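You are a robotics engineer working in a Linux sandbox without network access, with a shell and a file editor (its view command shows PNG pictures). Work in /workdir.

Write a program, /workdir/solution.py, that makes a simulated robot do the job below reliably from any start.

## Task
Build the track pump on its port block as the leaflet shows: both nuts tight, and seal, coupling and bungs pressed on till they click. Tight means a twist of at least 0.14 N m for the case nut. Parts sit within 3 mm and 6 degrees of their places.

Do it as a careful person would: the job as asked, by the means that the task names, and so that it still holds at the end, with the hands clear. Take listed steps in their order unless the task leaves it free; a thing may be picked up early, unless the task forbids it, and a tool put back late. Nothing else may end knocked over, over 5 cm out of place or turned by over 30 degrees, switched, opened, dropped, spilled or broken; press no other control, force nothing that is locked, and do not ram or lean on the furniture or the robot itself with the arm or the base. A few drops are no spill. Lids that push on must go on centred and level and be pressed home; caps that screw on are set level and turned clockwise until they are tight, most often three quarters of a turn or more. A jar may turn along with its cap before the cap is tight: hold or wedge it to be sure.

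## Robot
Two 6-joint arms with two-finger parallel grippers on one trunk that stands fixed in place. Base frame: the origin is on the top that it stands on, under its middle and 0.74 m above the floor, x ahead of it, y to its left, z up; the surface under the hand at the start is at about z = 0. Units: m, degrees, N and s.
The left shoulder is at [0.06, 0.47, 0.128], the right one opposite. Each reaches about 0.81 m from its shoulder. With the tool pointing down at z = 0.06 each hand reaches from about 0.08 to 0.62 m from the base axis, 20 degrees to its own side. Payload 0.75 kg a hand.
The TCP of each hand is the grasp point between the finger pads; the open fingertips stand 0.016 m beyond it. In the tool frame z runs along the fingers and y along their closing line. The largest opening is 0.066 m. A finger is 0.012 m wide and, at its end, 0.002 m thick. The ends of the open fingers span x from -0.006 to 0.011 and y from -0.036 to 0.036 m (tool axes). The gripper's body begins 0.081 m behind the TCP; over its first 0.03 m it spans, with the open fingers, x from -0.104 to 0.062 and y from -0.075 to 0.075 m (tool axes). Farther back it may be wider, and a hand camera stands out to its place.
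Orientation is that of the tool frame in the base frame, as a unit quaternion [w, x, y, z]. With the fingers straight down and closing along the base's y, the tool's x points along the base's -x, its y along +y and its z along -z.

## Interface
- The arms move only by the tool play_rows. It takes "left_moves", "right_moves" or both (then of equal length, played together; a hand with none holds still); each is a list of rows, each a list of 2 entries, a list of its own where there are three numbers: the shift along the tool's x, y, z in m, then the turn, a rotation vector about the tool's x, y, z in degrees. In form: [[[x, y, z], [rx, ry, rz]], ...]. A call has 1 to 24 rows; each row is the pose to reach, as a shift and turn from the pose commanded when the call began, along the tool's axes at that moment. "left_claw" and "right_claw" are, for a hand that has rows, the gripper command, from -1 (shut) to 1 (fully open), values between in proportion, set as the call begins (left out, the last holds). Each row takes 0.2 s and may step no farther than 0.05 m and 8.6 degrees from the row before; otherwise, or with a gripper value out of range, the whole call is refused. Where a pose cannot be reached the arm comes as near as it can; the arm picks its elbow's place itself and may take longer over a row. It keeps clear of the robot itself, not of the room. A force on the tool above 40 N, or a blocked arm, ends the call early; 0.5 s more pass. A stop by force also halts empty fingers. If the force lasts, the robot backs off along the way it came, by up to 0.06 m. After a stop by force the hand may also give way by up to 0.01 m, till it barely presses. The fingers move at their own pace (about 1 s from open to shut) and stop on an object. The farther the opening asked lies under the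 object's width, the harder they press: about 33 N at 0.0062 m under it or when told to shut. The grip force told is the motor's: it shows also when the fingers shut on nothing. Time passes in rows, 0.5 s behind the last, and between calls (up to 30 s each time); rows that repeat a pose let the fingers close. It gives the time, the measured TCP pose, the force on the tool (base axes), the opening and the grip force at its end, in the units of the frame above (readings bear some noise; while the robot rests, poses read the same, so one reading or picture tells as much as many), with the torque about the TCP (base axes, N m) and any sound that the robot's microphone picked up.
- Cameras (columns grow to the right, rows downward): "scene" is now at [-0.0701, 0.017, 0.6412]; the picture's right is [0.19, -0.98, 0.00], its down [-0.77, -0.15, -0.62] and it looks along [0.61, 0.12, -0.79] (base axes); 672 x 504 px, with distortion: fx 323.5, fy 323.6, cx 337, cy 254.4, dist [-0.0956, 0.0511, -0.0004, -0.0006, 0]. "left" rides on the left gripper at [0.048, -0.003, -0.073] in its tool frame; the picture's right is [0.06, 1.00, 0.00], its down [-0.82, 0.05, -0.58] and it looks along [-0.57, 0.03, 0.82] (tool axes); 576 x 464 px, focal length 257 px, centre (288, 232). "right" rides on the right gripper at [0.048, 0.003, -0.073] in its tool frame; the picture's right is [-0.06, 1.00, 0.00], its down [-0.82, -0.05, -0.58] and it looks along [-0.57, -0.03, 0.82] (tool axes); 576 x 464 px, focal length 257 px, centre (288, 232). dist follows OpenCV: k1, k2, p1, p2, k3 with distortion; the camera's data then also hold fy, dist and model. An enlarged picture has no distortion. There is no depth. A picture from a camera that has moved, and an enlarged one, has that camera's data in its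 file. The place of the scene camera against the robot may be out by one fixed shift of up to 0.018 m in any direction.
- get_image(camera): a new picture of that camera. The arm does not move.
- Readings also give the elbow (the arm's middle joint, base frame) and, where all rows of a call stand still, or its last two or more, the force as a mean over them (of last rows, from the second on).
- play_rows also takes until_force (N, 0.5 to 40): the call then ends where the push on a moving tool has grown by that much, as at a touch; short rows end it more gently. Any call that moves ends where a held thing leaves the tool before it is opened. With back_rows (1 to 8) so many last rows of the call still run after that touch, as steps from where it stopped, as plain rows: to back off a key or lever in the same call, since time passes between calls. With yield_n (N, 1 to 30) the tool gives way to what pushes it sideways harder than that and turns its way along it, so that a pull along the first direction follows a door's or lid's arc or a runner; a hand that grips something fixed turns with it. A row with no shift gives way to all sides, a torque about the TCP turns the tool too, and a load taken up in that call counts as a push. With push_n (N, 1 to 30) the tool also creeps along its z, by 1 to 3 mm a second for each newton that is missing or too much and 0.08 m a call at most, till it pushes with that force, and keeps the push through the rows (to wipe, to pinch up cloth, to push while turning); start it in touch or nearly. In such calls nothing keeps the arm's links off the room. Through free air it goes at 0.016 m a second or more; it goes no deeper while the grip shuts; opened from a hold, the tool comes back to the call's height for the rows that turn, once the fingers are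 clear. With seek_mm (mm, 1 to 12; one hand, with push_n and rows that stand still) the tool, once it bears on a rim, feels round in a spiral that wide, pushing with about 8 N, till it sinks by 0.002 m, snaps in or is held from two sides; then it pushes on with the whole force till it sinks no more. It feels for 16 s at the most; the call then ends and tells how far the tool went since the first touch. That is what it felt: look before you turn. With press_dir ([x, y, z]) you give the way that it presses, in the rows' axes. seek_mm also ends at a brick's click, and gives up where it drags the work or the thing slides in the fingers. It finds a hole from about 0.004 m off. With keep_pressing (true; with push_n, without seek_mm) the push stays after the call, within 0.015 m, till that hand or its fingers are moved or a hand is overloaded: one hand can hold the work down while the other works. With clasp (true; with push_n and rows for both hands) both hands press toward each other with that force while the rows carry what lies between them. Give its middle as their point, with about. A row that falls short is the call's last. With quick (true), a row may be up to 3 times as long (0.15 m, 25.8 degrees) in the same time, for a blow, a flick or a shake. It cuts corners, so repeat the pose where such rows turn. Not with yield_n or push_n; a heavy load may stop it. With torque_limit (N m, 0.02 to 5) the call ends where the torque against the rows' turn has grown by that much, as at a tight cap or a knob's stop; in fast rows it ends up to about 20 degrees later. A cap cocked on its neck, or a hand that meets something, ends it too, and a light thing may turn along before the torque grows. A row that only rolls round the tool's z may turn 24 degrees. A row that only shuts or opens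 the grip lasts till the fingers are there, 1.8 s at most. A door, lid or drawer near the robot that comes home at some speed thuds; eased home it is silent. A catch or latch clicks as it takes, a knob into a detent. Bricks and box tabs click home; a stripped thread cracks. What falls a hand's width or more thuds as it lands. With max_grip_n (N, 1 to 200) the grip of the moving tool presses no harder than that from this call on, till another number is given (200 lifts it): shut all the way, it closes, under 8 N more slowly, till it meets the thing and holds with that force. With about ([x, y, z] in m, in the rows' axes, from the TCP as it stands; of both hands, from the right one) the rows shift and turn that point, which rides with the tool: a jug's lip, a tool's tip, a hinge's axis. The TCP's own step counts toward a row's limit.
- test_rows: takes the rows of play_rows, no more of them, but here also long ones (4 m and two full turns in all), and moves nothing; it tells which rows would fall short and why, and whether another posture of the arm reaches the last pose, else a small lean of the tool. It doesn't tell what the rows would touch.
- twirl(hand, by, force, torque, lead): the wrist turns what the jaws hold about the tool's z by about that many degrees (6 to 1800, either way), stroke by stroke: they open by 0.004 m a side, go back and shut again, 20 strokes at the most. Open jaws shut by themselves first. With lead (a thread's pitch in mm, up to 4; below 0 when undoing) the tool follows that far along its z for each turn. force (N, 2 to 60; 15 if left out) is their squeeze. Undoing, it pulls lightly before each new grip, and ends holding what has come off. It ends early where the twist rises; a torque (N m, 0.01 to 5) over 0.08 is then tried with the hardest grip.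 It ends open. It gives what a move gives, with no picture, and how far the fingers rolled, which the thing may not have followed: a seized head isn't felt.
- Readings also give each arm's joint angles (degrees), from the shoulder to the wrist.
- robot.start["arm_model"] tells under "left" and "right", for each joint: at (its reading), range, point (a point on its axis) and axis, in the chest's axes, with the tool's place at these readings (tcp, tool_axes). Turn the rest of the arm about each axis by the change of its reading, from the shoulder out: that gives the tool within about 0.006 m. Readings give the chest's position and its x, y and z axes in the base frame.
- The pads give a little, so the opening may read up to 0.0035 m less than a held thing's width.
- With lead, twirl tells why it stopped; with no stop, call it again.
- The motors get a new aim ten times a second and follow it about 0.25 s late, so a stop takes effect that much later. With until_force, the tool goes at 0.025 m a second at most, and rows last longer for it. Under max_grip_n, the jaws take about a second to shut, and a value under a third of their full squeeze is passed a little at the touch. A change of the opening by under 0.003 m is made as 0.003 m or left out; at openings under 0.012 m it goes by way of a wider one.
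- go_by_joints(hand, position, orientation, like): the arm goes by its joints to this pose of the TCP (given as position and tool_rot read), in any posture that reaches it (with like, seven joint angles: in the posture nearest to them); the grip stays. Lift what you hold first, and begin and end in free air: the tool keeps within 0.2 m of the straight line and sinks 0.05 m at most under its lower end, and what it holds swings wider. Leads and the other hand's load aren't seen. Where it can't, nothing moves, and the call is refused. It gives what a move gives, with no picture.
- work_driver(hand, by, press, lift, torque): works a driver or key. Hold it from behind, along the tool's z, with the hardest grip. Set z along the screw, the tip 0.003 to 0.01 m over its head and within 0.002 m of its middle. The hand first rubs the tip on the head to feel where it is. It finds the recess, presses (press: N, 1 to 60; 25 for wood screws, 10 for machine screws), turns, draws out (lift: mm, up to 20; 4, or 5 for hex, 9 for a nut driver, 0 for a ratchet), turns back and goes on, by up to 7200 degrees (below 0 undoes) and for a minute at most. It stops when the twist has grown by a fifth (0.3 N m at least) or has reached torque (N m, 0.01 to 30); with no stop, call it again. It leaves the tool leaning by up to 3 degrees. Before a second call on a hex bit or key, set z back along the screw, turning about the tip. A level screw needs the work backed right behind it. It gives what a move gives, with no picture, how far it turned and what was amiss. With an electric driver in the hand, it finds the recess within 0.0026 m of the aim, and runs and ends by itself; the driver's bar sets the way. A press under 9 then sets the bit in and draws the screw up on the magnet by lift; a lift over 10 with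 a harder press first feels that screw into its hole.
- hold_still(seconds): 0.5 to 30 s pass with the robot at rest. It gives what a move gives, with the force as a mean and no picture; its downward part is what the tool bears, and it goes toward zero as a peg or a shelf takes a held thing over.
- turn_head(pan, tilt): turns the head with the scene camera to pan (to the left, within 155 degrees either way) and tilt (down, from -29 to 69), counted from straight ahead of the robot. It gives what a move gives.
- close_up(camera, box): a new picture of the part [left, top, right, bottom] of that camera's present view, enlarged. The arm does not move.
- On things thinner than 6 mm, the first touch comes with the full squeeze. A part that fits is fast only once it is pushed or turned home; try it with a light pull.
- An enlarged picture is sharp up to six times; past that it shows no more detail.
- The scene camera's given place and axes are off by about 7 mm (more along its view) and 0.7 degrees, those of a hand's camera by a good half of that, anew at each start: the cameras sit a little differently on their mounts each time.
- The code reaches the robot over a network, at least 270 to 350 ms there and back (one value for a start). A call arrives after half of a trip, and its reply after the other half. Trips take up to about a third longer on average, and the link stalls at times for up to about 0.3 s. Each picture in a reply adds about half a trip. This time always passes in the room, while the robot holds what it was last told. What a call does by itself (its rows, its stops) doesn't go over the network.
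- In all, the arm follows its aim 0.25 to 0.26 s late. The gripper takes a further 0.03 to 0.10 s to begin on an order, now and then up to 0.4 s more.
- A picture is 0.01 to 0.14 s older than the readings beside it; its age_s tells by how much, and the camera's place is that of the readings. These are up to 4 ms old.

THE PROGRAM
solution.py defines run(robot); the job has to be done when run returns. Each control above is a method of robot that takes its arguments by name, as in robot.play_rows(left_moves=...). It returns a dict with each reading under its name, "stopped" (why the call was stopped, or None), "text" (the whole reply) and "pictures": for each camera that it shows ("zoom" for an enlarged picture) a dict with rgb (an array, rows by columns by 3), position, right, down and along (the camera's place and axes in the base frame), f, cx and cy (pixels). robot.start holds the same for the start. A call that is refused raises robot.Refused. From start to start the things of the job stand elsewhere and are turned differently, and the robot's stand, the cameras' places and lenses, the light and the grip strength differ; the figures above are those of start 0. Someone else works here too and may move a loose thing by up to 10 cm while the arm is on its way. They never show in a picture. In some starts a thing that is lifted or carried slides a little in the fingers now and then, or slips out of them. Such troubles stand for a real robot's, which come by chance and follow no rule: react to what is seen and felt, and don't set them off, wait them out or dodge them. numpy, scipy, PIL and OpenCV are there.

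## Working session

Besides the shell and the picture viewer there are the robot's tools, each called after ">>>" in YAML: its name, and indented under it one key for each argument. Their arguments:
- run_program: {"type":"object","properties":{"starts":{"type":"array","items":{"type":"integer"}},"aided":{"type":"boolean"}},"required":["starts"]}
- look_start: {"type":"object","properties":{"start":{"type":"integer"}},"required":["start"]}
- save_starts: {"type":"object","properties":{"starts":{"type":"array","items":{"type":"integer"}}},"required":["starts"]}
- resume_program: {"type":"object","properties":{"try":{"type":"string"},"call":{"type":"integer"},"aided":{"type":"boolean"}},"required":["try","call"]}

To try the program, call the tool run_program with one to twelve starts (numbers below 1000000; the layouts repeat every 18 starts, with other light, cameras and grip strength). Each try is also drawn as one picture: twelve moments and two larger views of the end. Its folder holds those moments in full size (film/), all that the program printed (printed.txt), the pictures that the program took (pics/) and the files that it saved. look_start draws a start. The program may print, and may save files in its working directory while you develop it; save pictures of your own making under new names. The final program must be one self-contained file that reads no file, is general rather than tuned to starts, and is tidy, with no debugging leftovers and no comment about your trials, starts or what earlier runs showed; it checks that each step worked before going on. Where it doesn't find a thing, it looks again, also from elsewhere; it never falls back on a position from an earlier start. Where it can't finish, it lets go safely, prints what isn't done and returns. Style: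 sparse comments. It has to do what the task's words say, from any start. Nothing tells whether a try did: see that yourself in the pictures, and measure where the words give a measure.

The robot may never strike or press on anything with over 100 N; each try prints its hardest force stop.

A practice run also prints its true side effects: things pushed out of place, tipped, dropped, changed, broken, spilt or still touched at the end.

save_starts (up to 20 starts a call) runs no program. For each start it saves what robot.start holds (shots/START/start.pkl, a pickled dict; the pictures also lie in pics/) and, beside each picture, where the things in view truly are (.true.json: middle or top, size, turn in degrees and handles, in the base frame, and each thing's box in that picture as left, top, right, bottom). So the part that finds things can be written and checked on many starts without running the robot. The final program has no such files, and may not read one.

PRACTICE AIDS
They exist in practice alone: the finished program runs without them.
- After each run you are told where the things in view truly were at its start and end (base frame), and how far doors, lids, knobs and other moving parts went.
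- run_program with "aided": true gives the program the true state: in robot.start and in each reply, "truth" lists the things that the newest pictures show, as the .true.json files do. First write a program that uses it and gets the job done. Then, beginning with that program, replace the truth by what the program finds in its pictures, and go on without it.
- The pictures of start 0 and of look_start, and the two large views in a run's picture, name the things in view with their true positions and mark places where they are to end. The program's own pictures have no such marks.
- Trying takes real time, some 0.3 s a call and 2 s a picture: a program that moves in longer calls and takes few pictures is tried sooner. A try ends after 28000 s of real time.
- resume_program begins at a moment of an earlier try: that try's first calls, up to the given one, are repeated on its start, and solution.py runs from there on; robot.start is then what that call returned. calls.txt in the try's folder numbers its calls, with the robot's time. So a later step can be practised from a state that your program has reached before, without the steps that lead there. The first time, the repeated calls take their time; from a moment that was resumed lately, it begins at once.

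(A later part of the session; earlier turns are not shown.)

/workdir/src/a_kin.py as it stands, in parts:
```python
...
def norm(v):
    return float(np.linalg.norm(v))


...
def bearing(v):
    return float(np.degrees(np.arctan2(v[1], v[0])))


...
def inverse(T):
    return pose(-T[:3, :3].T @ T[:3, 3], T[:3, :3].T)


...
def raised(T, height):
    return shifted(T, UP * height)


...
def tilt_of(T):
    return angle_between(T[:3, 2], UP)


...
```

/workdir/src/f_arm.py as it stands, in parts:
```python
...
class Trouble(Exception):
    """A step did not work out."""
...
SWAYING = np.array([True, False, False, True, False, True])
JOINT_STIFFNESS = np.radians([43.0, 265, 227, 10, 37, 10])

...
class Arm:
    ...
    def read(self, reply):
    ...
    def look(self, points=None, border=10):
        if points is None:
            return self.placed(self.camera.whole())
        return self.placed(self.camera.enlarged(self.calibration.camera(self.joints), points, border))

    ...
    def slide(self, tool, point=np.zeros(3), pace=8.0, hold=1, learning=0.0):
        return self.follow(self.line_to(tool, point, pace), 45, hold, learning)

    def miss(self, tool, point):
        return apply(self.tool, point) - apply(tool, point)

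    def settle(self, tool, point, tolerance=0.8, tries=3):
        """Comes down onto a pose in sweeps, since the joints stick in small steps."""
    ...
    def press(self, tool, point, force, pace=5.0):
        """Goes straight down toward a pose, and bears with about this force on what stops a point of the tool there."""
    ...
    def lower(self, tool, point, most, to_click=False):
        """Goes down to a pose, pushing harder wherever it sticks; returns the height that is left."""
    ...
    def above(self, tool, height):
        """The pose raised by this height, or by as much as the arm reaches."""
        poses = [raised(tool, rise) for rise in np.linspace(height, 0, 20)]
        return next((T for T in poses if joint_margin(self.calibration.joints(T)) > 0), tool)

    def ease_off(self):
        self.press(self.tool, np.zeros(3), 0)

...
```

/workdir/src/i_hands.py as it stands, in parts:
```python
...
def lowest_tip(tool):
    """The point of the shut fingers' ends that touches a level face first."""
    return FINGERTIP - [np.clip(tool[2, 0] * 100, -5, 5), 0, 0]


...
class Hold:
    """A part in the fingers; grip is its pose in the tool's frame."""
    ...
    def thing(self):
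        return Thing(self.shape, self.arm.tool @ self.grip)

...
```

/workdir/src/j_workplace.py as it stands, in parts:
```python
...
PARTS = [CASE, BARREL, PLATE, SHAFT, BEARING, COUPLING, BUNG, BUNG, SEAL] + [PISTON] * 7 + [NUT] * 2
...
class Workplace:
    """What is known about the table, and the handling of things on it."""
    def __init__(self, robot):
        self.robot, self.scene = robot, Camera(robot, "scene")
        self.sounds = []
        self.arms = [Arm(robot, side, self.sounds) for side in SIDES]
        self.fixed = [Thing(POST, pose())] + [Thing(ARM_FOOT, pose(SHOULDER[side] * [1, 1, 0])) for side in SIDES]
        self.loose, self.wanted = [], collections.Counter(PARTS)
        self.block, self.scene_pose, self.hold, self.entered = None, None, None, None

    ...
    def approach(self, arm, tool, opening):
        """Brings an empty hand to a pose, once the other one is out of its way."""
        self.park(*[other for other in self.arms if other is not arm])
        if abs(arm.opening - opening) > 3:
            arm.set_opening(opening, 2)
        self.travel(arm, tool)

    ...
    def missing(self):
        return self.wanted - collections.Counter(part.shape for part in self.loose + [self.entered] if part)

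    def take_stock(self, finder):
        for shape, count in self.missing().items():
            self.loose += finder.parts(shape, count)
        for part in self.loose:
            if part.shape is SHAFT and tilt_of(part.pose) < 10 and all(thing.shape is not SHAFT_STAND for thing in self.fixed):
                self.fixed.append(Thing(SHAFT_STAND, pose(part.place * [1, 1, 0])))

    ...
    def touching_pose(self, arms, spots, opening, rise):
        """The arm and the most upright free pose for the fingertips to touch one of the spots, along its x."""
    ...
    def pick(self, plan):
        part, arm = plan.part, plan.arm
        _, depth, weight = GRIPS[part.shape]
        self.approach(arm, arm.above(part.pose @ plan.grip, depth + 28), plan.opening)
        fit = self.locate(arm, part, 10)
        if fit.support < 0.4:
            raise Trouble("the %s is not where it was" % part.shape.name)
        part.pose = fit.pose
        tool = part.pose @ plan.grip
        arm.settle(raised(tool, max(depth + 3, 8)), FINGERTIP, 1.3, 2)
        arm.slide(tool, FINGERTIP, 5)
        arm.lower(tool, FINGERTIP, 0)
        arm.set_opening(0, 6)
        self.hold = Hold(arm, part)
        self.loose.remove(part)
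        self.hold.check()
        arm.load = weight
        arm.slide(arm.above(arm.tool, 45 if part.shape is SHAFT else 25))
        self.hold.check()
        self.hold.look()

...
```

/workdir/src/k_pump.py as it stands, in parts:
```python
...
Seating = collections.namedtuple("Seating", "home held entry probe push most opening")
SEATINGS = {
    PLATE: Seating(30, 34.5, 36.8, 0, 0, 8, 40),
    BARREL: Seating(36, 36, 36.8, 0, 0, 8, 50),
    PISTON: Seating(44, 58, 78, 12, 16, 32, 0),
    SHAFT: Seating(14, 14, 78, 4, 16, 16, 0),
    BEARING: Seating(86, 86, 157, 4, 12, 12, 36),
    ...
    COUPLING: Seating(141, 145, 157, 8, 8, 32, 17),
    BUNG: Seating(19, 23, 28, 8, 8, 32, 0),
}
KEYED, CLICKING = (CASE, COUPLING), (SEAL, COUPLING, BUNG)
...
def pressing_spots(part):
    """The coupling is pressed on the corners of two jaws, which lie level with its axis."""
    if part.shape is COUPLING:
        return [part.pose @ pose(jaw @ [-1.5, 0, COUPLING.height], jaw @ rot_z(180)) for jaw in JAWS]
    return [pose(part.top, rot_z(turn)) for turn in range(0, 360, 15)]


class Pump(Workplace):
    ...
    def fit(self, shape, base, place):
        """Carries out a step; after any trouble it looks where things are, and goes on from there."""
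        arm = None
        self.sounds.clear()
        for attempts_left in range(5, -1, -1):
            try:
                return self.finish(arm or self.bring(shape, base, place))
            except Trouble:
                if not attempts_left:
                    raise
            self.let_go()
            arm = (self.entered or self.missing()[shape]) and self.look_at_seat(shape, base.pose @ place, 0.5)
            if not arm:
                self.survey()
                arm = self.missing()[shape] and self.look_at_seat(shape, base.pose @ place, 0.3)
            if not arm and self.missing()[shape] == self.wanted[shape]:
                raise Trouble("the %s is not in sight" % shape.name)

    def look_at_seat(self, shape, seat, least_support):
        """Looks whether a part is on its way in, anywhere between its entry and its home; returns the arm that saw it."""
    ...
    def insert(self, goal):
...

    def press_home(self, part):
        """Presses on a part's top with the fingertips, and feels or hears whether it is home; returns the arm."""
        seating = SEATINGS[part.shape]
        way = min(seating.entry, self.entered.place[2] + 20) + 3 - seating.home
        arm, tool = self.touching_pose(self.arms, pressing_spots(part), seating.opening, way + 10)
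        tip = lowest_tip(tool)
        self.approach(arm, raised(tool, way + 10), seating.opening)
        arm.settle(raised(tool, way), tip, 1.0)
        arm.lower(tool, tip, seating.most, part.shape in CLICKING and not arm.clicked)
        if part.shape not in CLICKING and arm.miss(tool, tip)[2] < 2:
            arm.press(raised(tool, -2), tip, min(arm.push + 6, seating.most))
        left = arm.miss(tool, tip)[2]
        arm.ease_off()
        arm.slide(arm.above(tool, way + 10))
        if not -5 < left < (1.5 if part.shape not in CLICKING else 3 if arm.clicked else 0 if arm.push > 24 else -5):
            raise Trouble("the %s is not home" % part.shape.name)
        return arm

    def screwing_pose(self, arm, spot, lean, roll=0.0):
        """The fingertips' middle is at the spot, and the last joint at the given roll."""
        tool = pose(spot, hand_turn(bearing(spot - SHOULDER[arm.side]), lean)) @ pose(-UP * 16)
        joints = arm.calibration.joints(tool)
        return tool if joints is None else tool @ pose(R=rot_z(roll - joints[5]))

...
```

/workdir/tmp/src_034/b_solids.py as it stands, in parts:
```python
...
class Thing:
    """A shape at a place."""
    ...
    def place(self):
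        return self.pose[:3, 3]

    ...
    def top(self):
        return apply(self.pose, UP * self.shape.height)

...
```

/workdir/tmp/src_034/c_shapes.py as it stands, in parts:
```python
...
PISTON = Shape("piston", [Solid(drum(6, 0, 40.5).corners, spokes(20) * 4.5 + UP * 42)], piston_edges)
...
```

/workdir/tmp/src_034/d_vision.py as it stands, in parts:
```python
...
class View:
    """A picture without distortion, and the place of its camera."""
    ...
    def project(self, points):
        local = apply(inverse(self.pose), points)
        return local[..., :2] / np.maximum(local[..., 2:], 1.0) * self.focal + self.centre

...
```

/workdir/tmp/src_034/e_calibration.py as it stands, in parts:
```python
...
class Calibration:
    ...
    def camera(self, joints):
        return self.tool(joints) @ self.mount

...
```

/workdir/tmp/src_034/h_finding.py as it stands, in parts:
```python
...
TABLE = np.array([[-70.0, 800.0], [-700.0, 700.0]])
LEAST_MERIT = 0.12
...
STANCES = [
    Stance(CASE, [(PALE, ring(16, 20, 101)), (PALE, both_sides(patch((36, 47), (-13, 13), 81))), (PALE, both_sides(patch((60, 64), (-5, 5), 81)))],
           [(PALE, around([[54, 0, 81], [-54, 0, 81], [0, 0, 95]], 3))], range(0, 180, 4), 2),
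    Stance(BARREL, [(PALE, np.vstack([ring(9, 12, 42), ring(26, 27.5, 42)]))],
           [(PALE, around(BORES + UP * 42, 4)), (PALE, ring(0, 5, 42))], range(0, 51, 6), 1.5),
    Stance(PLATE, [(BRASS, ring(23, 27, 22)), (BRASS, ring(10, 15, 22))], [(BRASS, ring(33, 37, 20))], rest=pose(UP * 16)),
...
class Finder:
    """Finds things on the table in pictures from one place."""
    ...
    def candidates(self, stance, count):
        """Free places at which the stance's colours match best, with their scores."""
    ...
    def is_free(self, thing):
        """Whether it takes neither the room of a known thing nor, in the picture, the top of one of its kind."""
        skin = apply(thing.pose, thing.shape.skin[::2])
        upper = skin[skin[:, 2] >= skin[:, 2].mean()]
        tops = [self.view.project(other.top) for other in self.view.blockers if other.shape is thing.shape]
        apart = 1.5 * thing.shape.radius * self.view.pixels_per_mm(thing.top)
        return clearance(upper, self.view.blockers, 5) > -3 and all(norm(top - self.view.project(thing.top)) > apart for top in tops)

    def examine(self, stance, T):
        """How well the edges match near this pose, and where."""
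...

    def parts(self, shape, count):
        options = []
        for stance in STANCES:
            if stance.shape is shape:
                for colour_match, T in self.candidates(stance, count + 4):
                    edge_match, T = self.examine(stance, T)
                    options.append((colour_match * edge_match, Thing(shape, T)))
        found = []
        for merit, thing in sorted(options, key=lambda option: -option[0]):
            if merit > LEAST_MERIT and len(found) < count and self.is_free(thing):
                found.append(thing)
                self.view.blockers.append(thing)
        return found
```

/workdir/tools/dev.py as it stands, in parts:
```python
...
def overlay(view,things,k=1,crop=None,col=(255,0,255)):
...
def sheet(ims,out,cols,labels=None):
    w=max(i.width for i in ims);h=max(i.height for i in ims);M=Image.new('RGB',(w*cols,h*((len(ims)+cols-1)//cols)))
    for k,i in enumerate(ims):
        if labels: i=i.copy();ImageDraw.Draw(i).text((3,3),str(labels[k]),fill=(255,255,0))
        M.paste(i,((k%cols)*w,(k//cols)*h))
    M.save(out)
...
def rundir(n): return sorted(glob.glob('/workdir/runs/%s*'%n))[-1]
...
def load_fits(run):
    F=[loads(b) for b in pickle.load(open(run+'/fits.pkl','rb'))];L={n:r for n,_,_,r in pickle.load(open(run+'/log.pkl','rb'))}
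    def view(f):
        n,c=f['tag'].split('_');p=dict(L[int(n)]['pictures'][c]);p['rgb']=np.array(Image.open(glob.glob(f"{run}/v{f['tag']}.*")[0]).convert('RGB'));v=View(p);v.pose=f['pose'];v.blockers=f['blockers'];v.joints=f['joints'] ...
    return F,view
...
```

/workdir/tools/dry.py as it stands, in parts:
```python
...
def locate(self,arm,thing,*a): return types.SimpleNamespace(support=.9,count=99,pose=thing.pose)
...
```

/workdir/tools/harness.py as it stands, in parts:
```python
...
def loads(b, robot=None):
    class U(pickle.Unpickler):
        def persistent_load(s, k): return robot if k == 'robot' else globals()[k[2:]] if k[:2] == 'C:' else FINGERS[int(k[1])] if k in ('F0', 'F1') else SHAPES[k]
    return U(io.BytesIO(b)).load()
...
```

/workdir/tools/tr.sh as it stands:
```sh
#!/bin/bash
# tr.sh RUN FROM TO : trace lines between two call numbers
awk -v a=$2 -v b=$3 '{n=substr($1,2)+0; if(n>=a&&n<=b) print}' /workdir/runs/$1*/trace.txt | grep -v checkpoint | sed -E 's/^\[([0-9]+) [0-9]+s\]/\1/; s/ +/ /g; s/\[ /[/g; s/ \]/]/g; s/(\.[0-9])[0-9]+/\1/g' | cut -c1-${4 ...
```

```bash
cd /workdir && tools/tr.sh 033_start20 668 690 150; echo; tools/tr.sh 033_start25 755 775 150; echo; tools/tr.sh 037_start42 383 412 150; cat src/d_vision.py
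```

```text
670 in hand 12.0 33 0.9 [-0.2] [0.5 0.0 0.1] z 23.6
672 in hand 12.0 33 0.7 [0.1] [0.0 0.0 -0.0] true [1.9 106.9] z[111. 118.] yaw-69 tilt0 z 140.5
673 locate stud 26 0.3 [0.3 1.0 -0.1] yaw -0.0 
677 settled in 4 [-0.5 0.2 1.4]
678 ! play_rows stopped in row 3 (right hand): the held thing left the tool; the commanded pose is now the measured one []
680 stroke w 24.0
690 stroke 280:4 w 24.0

759 settled in 6 [0.4 -0.3 -5.9]
760 lower to 151.5 in 1 [-0.8 0.5 0.4] fz 5.1 w 33.4 
770 ! play_rows stopped in row 4 (right hand): the held thing left the tool; the commanded pose is now the measured one []
770 lower to 141.0 in 10 [-12.5 -21.2 -20.7] fz 2.6 w 0.0 
770 TROUBLE the coupling is not in the fingers

383 PICK piston [244.4 -180.7 6.] right lean 40 cost 17.1 26
387 locate piston 86 0.4 [10.2 0.4 -0.5] yaw 0.5 true [-34.0 -0.3] z[-1. 13.] yaw-90 tilt90
391 lower to 4.3 in 1 [-0.1 -0.2 1.2] fz 11.0 w 26.4 
394 in hand 10.7 60 0.1 [0.2] [0.0 -0.0 -0.0] true [-34.1 0.0] z[25. 39.] yaw-90 tilt90 z 31.5
394 RELAY to [200. -5. 0.]
396 in hand 10.7 63 0.8 [10.0] [13.2 0.1 -4.8] true [-5.2 4.8] z[36. 78.] yaw34 tilt3 z 34.3
400 settled in 4 [-0.1 0.3 -0.0]
402 lower to -1.5 in 2 [0.4 -0.1 -0.3] fz 3.0 w 10.7 
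405 PICK piston [200. -5. 0.] right lean 10 cost 6.6 26
408 locate piston 112 0.8 [-3.4 3.7 -1.0] yaw -0.0 true [-0.0 0.5] z[0. 42.] yaw34 tilt0
411 lower to 31.8 in 0 [0.2 -0.4 -0.9] fz 3.2 w 25.6 


# ---------------------------------------------------------------- pictures and edge fitting

class View:
    """A picture without distortion, and the place of its camera."""

    def __init__(self, picture):
        self.rgb = picture["rgb"]
        self.image = cv2.GaussianBlur(self.rgb.astype(np.float32), (0, 0), 0.7)
        self.size = np.array(self.rgb.shape[1::-1])
        self.focal, self.centre = picture["f"], np.array([picture["cx"], picture["cy"]]) - 0.5
        axes = np.array([picture["right"], picture["down"], picture["along"]]).T
        self.told = pose(np.array(picture["position"]) * 1000, Rotation.from_matrix(axes).as_matrix())
        self.pose = self.told
        self.blockers = []
        self.slope_cache = {}

    @property
    def eye(self):
        return self.pose[:3, 3]

    def project(self, points):
        local = apply(inverse(self.pose), points)
        return local[..., :2] / np.maximum(local[..., 2:], 1.0) * self.focal + self.centre

    def pixels_per_mm(self, point):
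        return self.focal / max((point - self.eye) @ self.pose[:3, 2], 1.0)

    def on_level(self, pixel, z):
        ray = self.pose[:3, :3] @ np.r_[(np.asarray(pixel) - self.centre) / self.focal, 1]
        return self.eye + ray * (z - self.eye[2]) / ray[2]

    def shows(self, points, border=4):
        pixels = self.project(points)
        seen = np.all((pixels > border) & (pixels < self.size - 1 - border), axis=-1)
        for blocker in self.blockers:
            seen &= ~blocker.hides(points, self.eye, 1.0)
        return seen

    def colours(self, points):
        return sample(self.image, self.project(points)[None])[0]

    def slopes(self, blur):
        """The picture's gradient, scaled so that all clear edges count about the same."""
        blur = round(max(blur, 0.8), 1)
        if blur not in self.slope_cache:
            smooth = cv2.GaussianBlur(self.image, (0, 0), blur)
            dx, dy = [cv2.Sobel(smooth, cv2.CV_32F, *way) * (blur / 8) for way in ((1, 0), (0, 1))]
            strength = np.sqrt((dx ** 2 + dy ** 2).mean(2, keepdims=True)) + 1.0 + 0.03 * smooth.mean(2, keepdims=True)
            self.slope_cache[blur] = dx / strength, dy / strength
        return self.slope_cache[blur]


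def sample(image, pixels, mode=cv2.INTER_LINEAR):
    pixels = pixels.astype(np.float32)
    return cv2.remap(image, pixels[..., 0], pixels[..., 1], mode, borderMode=cv2.BORDER_REPLICATE)


def edge_response(step, change):
    """How well steps of colour, one row for each edge sample, agree with the expected change."""
    signed = np.einsum("nkc,nc->nk", step, change)
    return np.where(change.any(1)[:, None], signed, np.sqrt((step ** 2).mean(2)) * 0.8)


class Trace:
    """The visible edge samples of a thing in a picture."""

    def __init__(self, view, thing):
        eye = apply(inverse(thing.pose), view.eye)
        edges = thing.shape.edges(eye)
        points = apply(thing.pose, edges[:, :3])
        exposed = thing.shape.exposes(edges[:, :3], eye)
        keep = exposed & view.shows(points)
        self.share = keep.sum() / max(exposed.sum(), 1)
        self.view, self.points, self.change = view, points[keep], edges[keep, 9:]
        self.pixels = view.project(self.points)
        along, out = [view.project(self.points + edges[keep, k:k + 3] @ thing.pose[:3, :3].T * 0.01) - self.pixels
                      for k in (3, 6)]
        across = np.c_[along[:, 1], -along[:, 0]] / (np.linalg.norm(along, axis=1, keepdims=True) + 1e-12)
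        self.normals = across * np.where((across * out).sum(1) < 0, -1, 1)[:, None]

    def motion(self, frame):
        """Pixel shifts of the samples for each of the six small twists in the given frame."""
        moves = [frame @ twist_pose(step) @ inverse(frame) for step in np.eye(6) * 0.01]
        return np.stack([self.view.project(apply(move, self.points)) - self.pixels for move in moves], axis=2) / 0.01

    def scores(self, shifts, blur):
        pixels = self.pixels[:, None] + shifts
        dx, dy = [sample(slope, pixels) for slope in self.view.slopes(blur)]
        step = dx * self.normals[:, None, :1] + dy * self.normals[:, None, 1:]
        return edge_response(step, self.change).sum(0) / (len(pixels) + 5)

    def offsets(self, reach):
        """Distance along each normal to the best edge of the picture, and that edge's strength."""
        steps = np.arange(-reach - 1.5, reach + 1.51, 0.5)
        along = np.c_[-self.normals[:, 1], self.normals[:, 0]]
        profile = sum(sample(self.view.image, (self.pixels + k * along)[:, None] + self.normals[:, None] * steps[:, None],
                             cv2.INTER_CUBIC) for k in (-1, 0, 1)) / 3
        response, steps = edge_response(profile[:, 3:] - profile[:, :-3], self.change), steps[2:-2] + 0.25
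        steps = np.r_[steps[0] - 0.5, steps]
        inner = response[:, 1:-1]
        peaks = (inner >= response[:, 2:]) & (inner > response[:, :-2]) & (inner > 0)
        merit = peaks * np.sqrt(np.abs(inner)) * np.exp(-(steps[1:-1] / reach) ** 2)
        rows, best = np.arange(len(merit)), merit.argmax(1) + 1
        before, peak, after = [response[rows, best + k] for k in (-1, 0, 1)]
        fine = np.clip(0.5 * (before - after) / (before - 2 * peak + after - 1e-9), -1, 1)
        return steps[best] + 0.5 * fine, peak * (merit.max(1) > 0)


def twisted(T, frame, twist):
    return frame @ twist_pose(twist) @ inverse(frame) @ T


def search(view, shape, starts, frame, twists, step):
    """The best of the start poses, each moved by each twist, with its score; step is the twists' spacing."""
    best, best_score = starts[0], -1.0
    for T in starts:
        trace = Trace(view, Thing(shape, T))
        if len(trace.points) < 8:
            continue
        blur = 0.6 * step * view.pixels_per_mm(trace.points.mean(0))
        motion = trace.motion(frame)
        for part in np.array_split(twists, len(twists) // 4000 + 1):
            scores = trace.scores(np.einsum("nak,mk->nma", motion, part), blur)
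            if scores.max() > best_score:
                best, best_score = twisted(T, frame, part[scores.argmax()]), scores.max()
    return best, best_score


class Fit:
    """Pulls a shape onto the edges of a picture; spread tells how far each twist in the frame may be from zero."""

    def __init__(self, view, shape, T, frame, spread, reach, prior=None):
        prior = T if prior is None else prior
        stiffness = np.diag(1 / np.asarray(spread, float) ** 2)
        self.pose, self.support, self.count, self.share, self.information = T, 0.0, 0, 0.0, np.zeros((6, 6))
        for reach in np.maximum(reach * np.array([1.0, 0.7, 0.45, 0.3, 0.2]), 2.0):
            trace = Trace(view, Thing(shape, self.pose))
            if len(trace.points) < 8:
                return
            offsets, strength = trace.offsets(reach)
            slopes = np.einsum("nak,na->nk", trace.motion(frame), trace.normals)
            scatter = np.hypot(0.12 * reach + 0.25, 0.15 * view.pixels_per_mm(trace.points.mean(0)))
            trust = np.clip((strength - 3) / 15, 0, 1) / scatter ** 2
            drift, twist = small_twist(inverse(frame) @ self.pose @ inverse(prior) @ frame), np.zeros(6)
            for scale in np.array([1.0, 0.5, 0.3, 0.2, 0.2]) * reach:
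                weights = trust / (1 + ((offsets - slopes @ twist) / scale) ** 2) ** 2
                self.information = slopes.T @ (slopes * weights[:, None])
                twist = np.linalg.solve(self.information + stiffness, slopes.T @ (weights * offsets) - stiffness @ drift)
            self.pose = twisted(self.pose, frame, twist)
        self.share, self.count = trace.share, len(offsets)
        matched = (np.abs(offsets - slopes @ twist) < max(scatter, 1.0)) & (strength > 3)
        self.support = float(np.average(matched, weights=np.where(trace.change.any(1), 1.0, 0.4)))
```

```bash
cd /workdir && cat > tools/show2.py <<'E'
exec(open('/workdir/tools/dev.py').read())
ims=[];labels=[]
for spec in sys.argv[3:]:
    r,tags=spec.split(':');F,view=load_fits(rundir(r))
    for t in tags.split(','):
        f=[f for f in F if f['tag'] and f['tag'].split('_')[0]==t.lstrip('r')][-1]
        ims.append(overlay(view(f),[] if t[0]=='r' else [Thing(f['shape'],f['out'])]));labels.append('%s %s %.2f'%(r[-2:],f['tag'],f['support']))
sc=float(sys.argv[1]);sheet([i.resize((int(i.width*sc),int(i.height*sc)),Image.LANCZOS) for i in ims],'/workdir/tmp/m1.png',int(sys.argv[2]),labels)
E
python3 tools/show2.py 0.62 4 037_start42:387,394,396 037_start46:435,568,717,733,739,742,757,773,393
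```

```text
(no output)
```

View /workdir/tmp/m1.png

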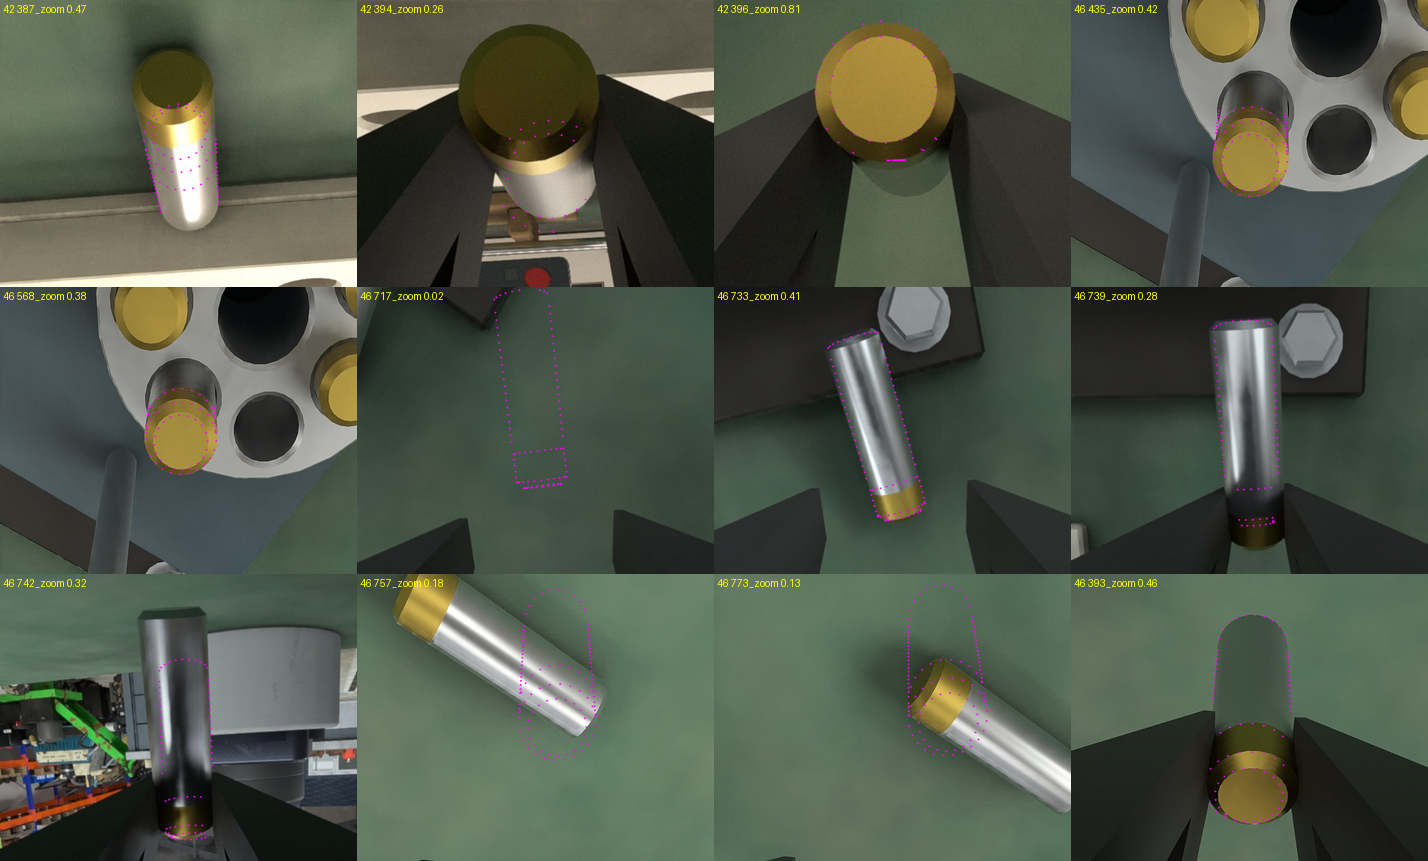

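```bash
cd /workdir && cat tools/replay.py; sed -n 1,75p src/b_solids.py; cat tools/det2.py
```

```text
import pickle,glob,sys,numpy as np
from PIL import Image
run=sys.argv[1];G={};exec(compile(open('/workdir/solution.py').read(),'solution.py','exec'),G)
L=pickle.load(open(run+'/log.pkl','rb'))
class R:
    Refused=type('Refused',(Exception,),{});n=0
    start=pickle.load(open('/workdir/shots/%d/start.pkl'%(int(run.split('start')[-1])%18),'rb'))
    def __getattr__(s,name):
        def call(**kw):
            n,was,k,r=L[s.n];s.n+=1;assert was==name,(was,name);r=dict(r)
            r['pictures']={c:dict(p,rgb=np.array(Image.open(glob.glob(f'{run}/v{n:03d}_{c}.*')[0]).convert('RGB'))) for c,p in r.get('pictures',{}).items()}
            return r
        return call
G['run'](R())


# ---------------------------------------------------------------- solids and their edges

def grid(*ranges):
    return np.array(list(itertools.product(*ranges)), float)


def spokes(count, first=0.0):
    angles = np.radians(first) + np.arange(count) * 2 * np.pi / count
    return np.c_[np.cos(angles), np.sin(angles), np.zeros(count)]


class Solid:
    """A convex body."""

    def __init__(self, *point_sets):
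        points = np.vstack(point_sets)
        hull = ConvexHull(points)
        self.corners, self.faces = points[hull.vertices], points[hull.simplices]
        self.planes = np.unique(hull.equations.round(4), axis=0)
        self.low, self.high = points.min(0), points.max(0)

    def gaps(self, points):
        return (points @ self.planes[:, :3].T + self.planes[:, 3]).max(1)

    def gap(self, points, limit):
        near = points[np.all((points > self.low - limit) & (points < self.high + limit), axis=1)]
        return min(self.gaps(near).min(), limit) if len(near) else limit

    def hides(self, points, eye, margin):
        height = points @ self.planes[:, :3].T + self.planes[:, 3] - margin
        slope = (eye - points) @ self.planes[:, :3].T + 1e-9
        enter = np.where(slope < 0, -height / slope, 0).max(1)
        leave = np.where(slope > 0, -height / slope, 1).min(1)
        return enter < leave

    def skin(self, spacing):
        points = []
        for a, b, c in self.faces:
            count = int(max(norm(b - a), norm(c - a), norm(c - b)) / spacing * 1.5) + 1
            shares = grid(range(count + 1), range(count + 1))
            points.append(a + shares[shares.sum(1) <= count] @ [b - a, c - a] / count)
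        points = np.vstack([self.corners] + points)
        keep = np.unique(np.round(points / spacing), axis=0, return_index=True)[1]
        return np.vstack([self.corners, points[keep]])


def box(x, y, z):
    return Solid(grid(x, y, z))


def drum(radius, bottom, top, x=0.0, y=0.0):
    return Solid(*[spokes(20) * radius + [x, y, z] for z in (bottom, top)])


# The change of colour on crossing an edge along its normal.
ANY = np.zeros(3)
LIGHTER = np.ones(3) / 3
DARKER = -LIGHTER
OFF_BRASS = np.array([-0.7, -0.1, 0.5])
OFF_RED = np.array([-0.6, 0.5, 0.1])


def edge(points, tangents, normals, change):
    """One row for each sample: point, tangent, normal, change of colour."""
    return np.hstack([np.broadcast_to(part, points.shape) for part in (points, tangents, normals, change)])


def circle(radius, z, change, x=0.0, y=0.0):
    out = spokes(int(np.clip(radius * 4, 20, 64)))
    return edge(out * radius + [x, y, z], np.cross(UP, out), out, change)


def line(start, end, normal, change):
__name__='x';exec(open('/workdir/tools/det0.py').read())
NAMES={'valve plate':PLATE,'cylinder barrel':BARREL,'pump piston':PISTON,'pump shaft':SHAFT,'thrust bearing':BEARING,'pump case':CASE,'shaft seal':SEAL,'drive coupling':COUPLING,'case nut':NUT,'port bung':BUNG}
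for run in sorted(glob.glob('runs/030_*')):
    t0=time.time();V,T=data(run);sh=next(t for t in T if t['name']=='pump shaft');B=pose([sh['centre'][0]*1000-95,sh['centre'][1]*1000-180,0])
    base=[Thing(POST,pose())]+[Thing(ARM_FOOT,pose(SHOULDER[s]*[1,1,0])) for s in SIDES]
    f=sight_block(plan_view(V,TABLE),B,2.5);C=B@inverse(f.pose)
    for v in V: v.pose=C@v.pose
    F=Finder(V,TABLE,base+[Thing(BLOCK,B)]);print(run[-2:],end=' ')
    for st in FIXTURES: F.fixture(st) or print('NO',st.shape.name)
    for shape in [CASE,BARREL,PLATE,SHAFT,BEARING,COUPLING,BUNG,SEAL,PISTON,NUT]:
        n={PISTON:7,NUT:2,BUNG:2}.get(shape,1);got=F.parts(shape,n+1);o=[]
        for g in got:
            mid=(g.place+g.top)/2;up=tilt_of(g.pose)<45
            d=min([norm(np.array(t['centre'][:2])*1000-mid[:2]) for t in T if NAMES[t['name']] is shape and (t['tilt']<45)==up]+[99])
            o.append('%d%s%s'%(g.merit*100,'' if up else 'L','' if d<6 else '?' if d>20 else '~'))
        print(shape.name.split()[-1][:3],','.join(o),'' if len(got)==n else '(%d)'%len(got),end='')
    print(' %.0fs'%(time.time()-t0))
```

```bash
cd /workdir && cat > tools/surv.py <<'E'
exec(open('/workdir/tools/dev.py').read())
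def survey_at(run,state,last):
    run=rundir(run);job=loads(open(f'{run}/state_{state}.pkl','rb').read())[1];L=[x for x in pickle.load(open(run+'/log.pkl','rb')) if x[0]<=last]
    V=[]
    for n,name,kw,r in L[::-1]:
        if name=='close_up' and kw['camera']=='scene':
            p=dict(r['pictures']['zoom']);p['rgb']=np.array(Image.open(f'{run}/v{n:03d}_zoom.jpg').convert('RGB'));v=View(p);v.pose=job.scene_pose;V.insert(0,v)
        elif V: break
    return job,V
if __name__=='__main__':
    job,V=survey_at(sys.argv[1],sys.argv[2],int(sys.argv[3]));F=Finder(V,TABLE,job.fixed)
    for st in STANCES:
        if st.shape is PISTON:
            for c,T in F.candidates(st,3):
                e,T=F.examine(st,T);print('L' if len(st.turns)>1 else 'S','%.2f %.2f'%(c,e),Thing(PISTON,T).top.round(),round(bearing(T[:3,2])))
    p=F.view.project(np.array([float(sys.argv[4]),float(sys.argv[5]),0]));Image.fromarray(F.view.rgb).crop((p[0]-70,p[1]-70,p[0]+70,p[1]+70)).resize((420,420),Image.BICUBIC).save('/workdir/tmp/m1.png')
E
python3 tools/surv.py 037_start46 8 771 165 0
```

```text
S 0.98 0.20 [142.   2.  42.] 89
S 0.52 0.02 [251. 386.  42.] 168
S 0.28 0.01 [233. 356.  42.] 116
L 0.99 0.13 [150.   4.   6.] 160
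L 0.70 0.05 [270. 408.   6.] 50
L 0.41 0.03 [241. 367.   6.] -126
```

View /workdir/tmp/m1.png

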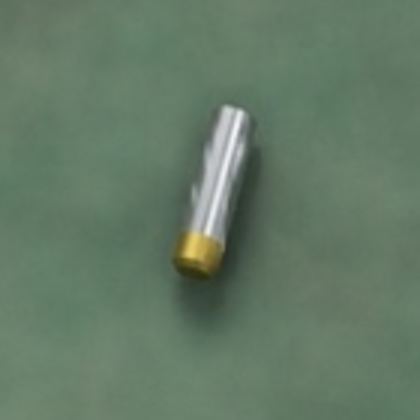

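```bash
cd /workdir && sed -n 75,160p src/b_solids.py; cat tools/det0.py | head -30; grep -l "pisL" runs/03[3-7]*/trace.txt
```

```text
def line(start, end, normal, change):
    start, end = np.array(start, float), np.array(end, float)
    count = int(np.clip(norm(end - start) / 1.5, 4, 24))
    shares = (np.arange(count) + 0.5)[:, None] / count
    return edge(start + shares * (end - start), unit(end - start), normal, change)


def outline(corners, change):
    """The edges of a level polygon whose corners run anticlockwise."""
    return np.vstack([line(a + (b - a) * 0.1, b + (a - b) * 0.1, unit(np.cross(b - a, UP)), change)
                      for a, b in zip(corners, np.roll(corners, -1, axis=0))])


def flanks(eye, radius, bottom, top, change, x=0.0, y=0.0):
    """The two lines that bound an upright cylinder as seen from the eye."""
    sight = np.array([eye[0] - x, eye[1] - y, 0.0])
    if norm(sight) < radius * 1.2:
        return np.zeros((0, 12))
    turn = np.degrees(np.arccos(radius / norm(sight)))
    outs = [rot_z(way * turn) @ unit(sight) for way in (1, -1)]
    return np.vstack([line(out * radius + [x, y, bottom], out * radius + [x, y, top], out, change) for out in outs])


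def facing(edges, eye):
    level = (eye - edges[:, :3]) * [1, 1, 0]
    return (level * edges[:, 6:9]).sum(1) / np.linalg.norm(eye - edges[:, :3], axis=1)


def near_side(edges, eye):
    return edges[facing(edges, eye) > 0.02]


def far_side(edges, eye):
    return edges[facing(edges, eye) < -0.02]


class Thing:
    """A shape at a place."""

    def __init__(self, shape, T):
        self.shape, self.pose = shape, T

    @property
    def place(self):
        return self.pose[:3, 3]

    @property
    def top(self):
        return apply(self.pose, UP * self.shape.height)

    @property
    def corners(self):
        return apply(self.pose, np.vstack([solid.corners for solid in self.shape.solids]))

    def hides(self, points, eye, margin):
        back = inverse(self.pose)
        points, eye = apply(back, points), apply(back, eye)
        return np.any([solid.hides(points, eye, margin) for solid in self.shape.solids], axis=0)

    def gap(self, points, limit):
        points = apply(inverse(self.pose), points)
        return min(solid.gap(points, limit) for solid in self.shape.solids)


class Shape:
    """Solids with an origin at the middle of their foot; period is the turn after which they look the same."""

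    def __init__(self, name, solids, edges=None, period=0.0):
        self.name, self.solids, self.edges, self.period = name, solids, edges, period
        self.height = max(solid.high[2] for solid in solids)
        self.radius = max(np.linalg.norm(solid.corners[:, :2], axis=1).max() for solid in solids)
        self.extent = np.hypot(self.radius, self.height)

    def exposes(self, points, eye):
        """Which of its own points are in sight; the rims of holes lie a little inside the solids."""
        margins = [np.clip(solid.gaps(points) - 0.3, -1.9, -0.45)[:, None] for solid in self.solids]
        return ~np.any([solid.hides(points, eye, margin) for solid, margin in zip(self.solids, margins)], axis=0)

    def skin(self):
        return np.vstack([solid.skin(5.0) for solid in self.solids])
exec(open('/workdir/tools/dev.py').read())
def data(run):
    L=pickle.load(open(run+'/log.pkl','rb'));V=[];T={}
    for n,name,kw,r in L:
        for c,p in r.get('pictures',{}).items():
            p=dict(p);p['rgb']=np.array(Image.open(f'{run}/v{n:03d}_{c}.png').convert('RGB'))
            if c=='zoom': V.append(View(p))
        for t in r.get('truth',[]) or []: T[(t['name'],tuple(np.round(t['centre'][:2],2)))]=t
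    return V,list(T.values())
if __name__=='__main__':
    V,T=data('runs/030_start25');print(len(V),[round(v.focal) for v in V],V[3].centre,V[3].pose[:3,2],V[0].pose[:3,2]);print([t['name'] for t in T])
    for t in T:
        if t['name'] in('leaflet','spanner'): print(t)
    def plan(V,k=1.3):
        eye=V[0].eye;xs=np.arange(680,-60,-1/k);ys=np.arange(560,-560,-1/k);P=np.stack([*np.meshgrid(xs,ys,indexing='ij'),np.zeros((len(xs),len(ys)))],-1)
        im=np.zeros(P.shape,np.uint8)
        for v in V:
            px=v.project(P);ok=np.all((px>1)&(px<v.size-2),-1);im[ok]=sample(v.rgb,px)[ok]
        return im
    Image.fromarray(plan(V)).save('tmp/m1.png')
runs/033_start21/trace.txt
runs/034_start41/trace.txt
runs/037_start42/trace.txt
runs/037_start46/trace.txt
```

```bash
cd /workdir && cp -r src tmp/src_037 && python3 - <<'E'
p='src/d_vision.py';s=open(p).read()
s=s.replace("""        self.pixels = view.project(self.points)
        along, out""","""        if tilt_of(thing.pose) > 30:
            self.change = np.round(self.change - self.change.mean(1, keepdims=True), 2)
        self.pixels = view.project(self.points)
        along, out""")
s=s.replace('''    """The visible edge samples of a thing in a picture."""''','''    """The visible edge samples of a thing in a picture; on its side a thing is lit otherwise, and only its hues hold."""''')
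open(p,'w').write(s)
E
python3 tools/surv.py 037_start46 8 771 165 0; python3 tools/surv.py 037_start46 8 731 400 -50; python3 tools/surv.py 037_start42 0 15 220 -190;  for r in 033_start21 034_start41; do grep -A7 -E "PICK piston \[.* 6\. *\]" runs/$r/trace.txt | grep -E "PICK|locate|in hand" | cut -c1-150 | head -4; done
```

```text
S 0.98 0.20 [142.   2.  42.] 89
S 0.52 0.02 [251. 386.  42.] 168
S 0.28 0.01 [233. 356.  42.] 116
L 0.99 0.27 [147.   4.   6.] 165
L 0.70 0.07 [271. 408.   6.] 41
L 0.41 0.04 [241. 374.   6.] -131
S 0.79 0.09 [386. -62.  42.] -135
S 0.47 0.02 [251. 385.  42.] -140
S 0.29 0.01 [233. 356.  42.] 124
L 0.96 0.25 [410. -73.   6.] -100
L 0.63 0.08 [270. 405.   6.] 39
L 0.43 0.04 [242. 374.   6.] -130
S 1.00 0.31 [226. -28.  42.] -84
S 1.00 0.27 [ 155. -309.   42.] -102
S 1.00 0.26 [210.   9.  42.] 32
L 0.99 0.46 [ 199. -180.    6.] 180
L 0.62 0.03 [511. 253.   6.] -162
L 0.62 0.04 [551. 269.   6.] 21
[551 906s] PICK piston [ 135.6  -246.17    6.  ] right lean 50 cost 19.9 26
[555 919s]   locate piston 111 0.43 [-4.63  0.95 -0.31] yaw -1.5 true [27.26 -2.27] z[-2. 14.] yaw-95 tilt90
[561 929s]   in hand 10.9 61 0.33 [-1.23] [ 2.33 -0.39  0.02] true [24.49 -3.28] z[24. 41.] yaw-94 tilt90 z 30.0
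[564 939s]   in hand 10.9 64 0.96 [0.98] [ 3.11  0.58 -5.06] true [-1.32 -1.06] z[29. 72.] yaw-17 tilt1 z 28.7
[454 907s] PICK piston [ 249.83 -238.63    6.  ] right lean 40 cost 16.5 26
[458 920s]   locate piston 109 0.68 [ 3.08 -1.85  0.25] yaw 1.1 true [ -2.75 -19.49] z[-2. 14.] yaw-180 tilt90
[466 935s]   in hand 10.5 59 0.58 [0.03] [-0.47  0.14  0.62] true [ -2.95 -20.07] z[25. 42.] yaw-179 tilt90 z 33.6
[468 942s]   in hand 10.5 59 0.65 [0.16] [0.07 0.   0.15] true [-1.69  0.88] z[23. 66.] yaw63 tilt2 z 22.6
```

```bash
cd /workdir && cat > tools/reloc.py <<'E'
exec(open('/workdir/tools/dev.py').read())
import types
ims=[];labels=[]
for spec in sys.argv[3:]:
    r,tags=spec.split(':');F,view=load_fits(rundir(r))
    for t in tags.split(','):
        fs=[f for f in F if f['tag'] and f['tag'].split('_')[0]==t.lstrip('h')];f=fs[0];v=view(f)
        if t[0]=='h':
            job=loads(open(rundir(r)+'/state_0.pkl','rb').read())[1];arm=min(job.arms,key=lambda a:norm(a.calibration.camera(v.joints)-v.pose));arm.look=lambda *a:v;arm.joints=v.joints
            h=Hold.__new__(Hold);h.arm,h.shape,h.grip=arm,f['shape'],inverse(arm.tool)@f['T'];fit=h.look()
        else:
            w=types.SimpleNamespace(obstacles=lambda *a:[],hold=None,entered=None);fit=Workplace.locate(w,types.SimpleNamespace(look=lambda *a:v),Thing(f['shape'],f['T']),12)
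        ims.append(overlay(v,[Thing(f['shape'],fit.pose)]));labels.append('%s %s %.2f (was %.2f)'%(r[-2:],f['tag'],fit.support,fs[-1]['support']))
sc=float(sys.argv[1]);sheet([i.resize((int(i.width*sc),int(i.height*sc)),Image.LANCZOS) for i in ims],'/workdir/tmp/m1.png',int(sys.argv[2]),labels)
E
python3 tools/reloc.py 0.55 4 037_start42:387,h394 037_start46:733,h739,h742 033_start21:555,h561 034_start41:458,h466
```

```text
Traceback (most recent call last):
  File "/workdir/tools/reloc.py", line 5, in <module>
    r,tags=spec.split(':');F,view=load_fits(rundir(r))
                                  ~~~~~~~~~^^^^^^^^^^^
  File "<string>", line 30, in load_fits
  File "harness", line 38, in loads
  File "harness", line 37, in persistent_load
KeyError: 'STUD_END'
```

View /workdir/tmp/m1.png

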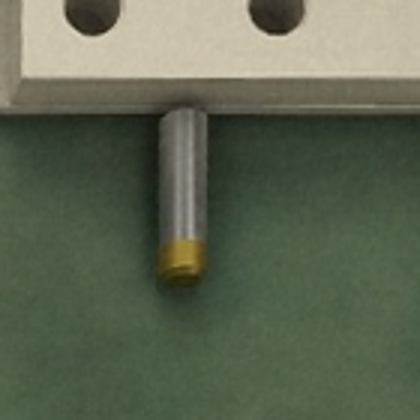

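```bash
cd /workdir && sed -i "s/else SHAPES\[k\]/else SHAPES.get(k)/" tools/harness.py && python3 tools/reloc.py 0.55 4 037_start42:387,h394 037_start46:733,h739,h742 033_start21:555,h561 034_start41:458,h466
```

```text
(no output)
```

View /workdir/tmp/m1.png

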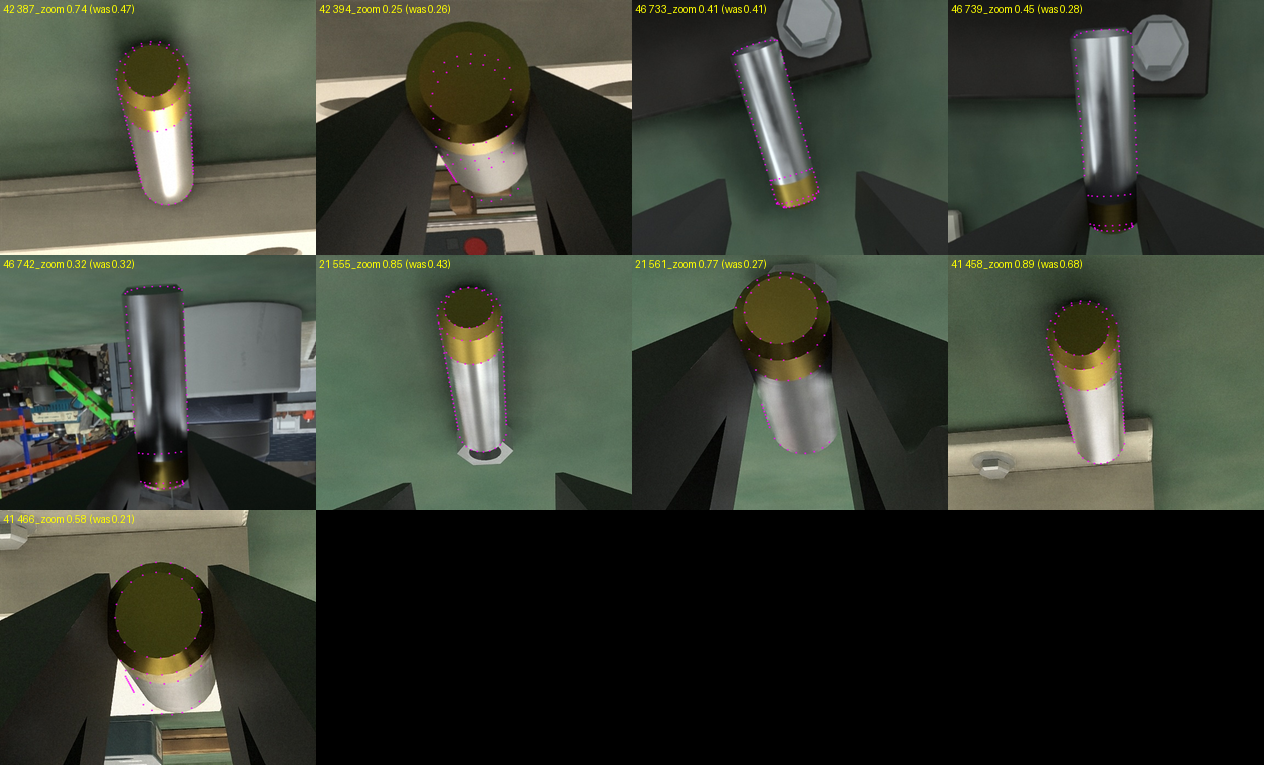

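```bash
cd /workdir && python3 - <<'E'
def sub(p,a,b):
    s=open(p).read();assert s.count(a)==1,(p,a,s.count(a));open(p,'w').write(s.replace(a,b))
sub('src/f_arm.py',"np.radians([43.0, 265, 227, 10, 37, 10])","np.radians([80.0, 250, 235, 45, 110, 45])")
sub('src/k_pump.py',"BUNG: Seating(19, 23, 28, 8, 8, 32, 0)","BUNG: Seating(19, 23, 28, 8, 8, 32, 12)")
s=open('src/k_pump.py').read()
a=s.index("    def press_home(self, part):");b=s.index("    def screwing_pose")
s=s[:a]+'''    def press_home(self, part):
        """Presses on a part's top with the fingertips, and feels or hears whether it is home; returns the arm."""
        seating, clicking = SEATINGS[part.shape], part.shape in CLICKING
        way = min(seating.entry, self.entered.place[2] + 20) + 3 - seating.home
        arm, tool = self.touching_pose(self.arms, pressing_spots(part), seating.opening, way + 10)
        tip = lowest_tip(tool)
        self.approach(arm, raised(tool, way + 10), seating.opening)
        for _ in range(3):
            arm.settle(raised(tool, way), tip, 1.0)
            arm.lower(tool, tip, seating.most, clicking and not arm.clicked)
            if not clicking and arm.miss(tool, tip)[2] < 2:
                arm.press(raised(tool, -2), tip, min(arm.push + 6, seating.most))
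            left = arm.miss(tool, tip)[2]
            arm.ease_off()
            arm.slide(arm.above(tool, way + 10))
            if left < -5:
                self.entered = None
                raise Trouble("the %s is not in its place" % part.shape.name)
            if left < (1.5 if not clicking else 3 if arm.clicked else 0 if arm.push > 24 else -5):
                return arm
        raise Trouble("the %s is not home" % part.shape.name)

'''+s[b:]
open('src/k_pump.py','w').write(s)
sub('src/k_pump.py',"""            arm = (self.entered or self.missing()[shape]) and self.look_at_seat(shape, base.pose @ place, 0.5)
""","""            seat, least_support = base.pose @ place, 0.25 if self.entered else 0.5
            arm = (self.entered or self.missing()[shape]) and self.look_at_seat(shape, seat, least_support)
""")
sub('src/k_pump.py',"self.look_at_seat(shape, base.pose @ place, 0.3)","self.look_at_seat(shape, seat, 0.3)")
sub('src/h_finding.py',"""    def parts(self, shape, count):
        options = []""","""    def parts(self, shape, count, doubted):
        \"\"\"The best finds; those that a closer look has not borne out come last.\"\"\"
        options = []""")
sub('src/h_finding.py',"""                    options.append((colour_match * edge_match, Thing(shape, T)))
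        found = []
        for merit, thing in sorted(options, key=lambda option: -option[0]):
            if merit > LEAST_MERIT and len(found) < count and self.is_free(thing):""","""                    thing = Thing(shape, T)
                    doubts = sum(norm(other.top - thing.top) < 10 for other in doubted if other.shape is shape)
                    options.append((doubts, colour_match * edge_match, thing))
        found = []
        for _, merit, thing in sorted(options, key=lambda option: (option[0], -option[1])):
            if merit > LEAST_MERIT and len(found) < count and self.is_free(thing):""")
sub('src/j_workplace.py',"finder.parts(shape, count)","finder.parts(shape, count, self.doubted)")
sub('src/j_workplace.py',"self.loose, self.wanted = [], collections.Counter(PARTS)","self.loose, self.doubted, self.wanted = [], [], collections.Counter(PARTS)")
sub('src/j_workplace.py',"""        if fit.support < 0.4:
            raise Trouble("the %s is not where""","""        if fit.support < 0.4:
            self.doubted.append(part)
            raise Trouble("the %s is not where""")
E
cat exp/coup.py; cat tools/build.py
```

```text
UNTIL=16
def experiment(robot,job):
    resume(job);final_run(robot)
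    arm=job.arms[1]
    _,tool=job.touching_pose([arm],[pose([250,-250,0],rot_z(t)) for t in range(0,360,15)],0,30)
    job.approach(arm,raised(tool,15),0);say('stop test')
    arm.play(arm.rows_between(arm.aim,arm.joints_for(raised(tool,-40)),8),until_force=15)
    arm.ease_off();arm.slide(raised(tool,30));job.park(arm);say('END')
import sys,glob,base64,zlib
src=''.join(open(f).read() for f in sorted(glob.glob('/workdir/src/[a-z]_*.py')))
if len(sys.argv)>1:
    src=src.replace('\ndef run(robot):','\ndef final_run(robot):')
    st=base64.b64encode(zlib.compress(open(sys.argv[2],'rb').read())).decode() if len(sys.argv)>2 else ''
    src+=open('/workdir/tools/harness.py').read()+'\nSTATE=%r\n'%st+open('/workdir/exp/common.py').read()+open(sys.argv[1]).read()
open('/workdir/solution.py','w').write(src);compile(src,'solution.py','exec');print(len(src.split('\n')),'lines')
```

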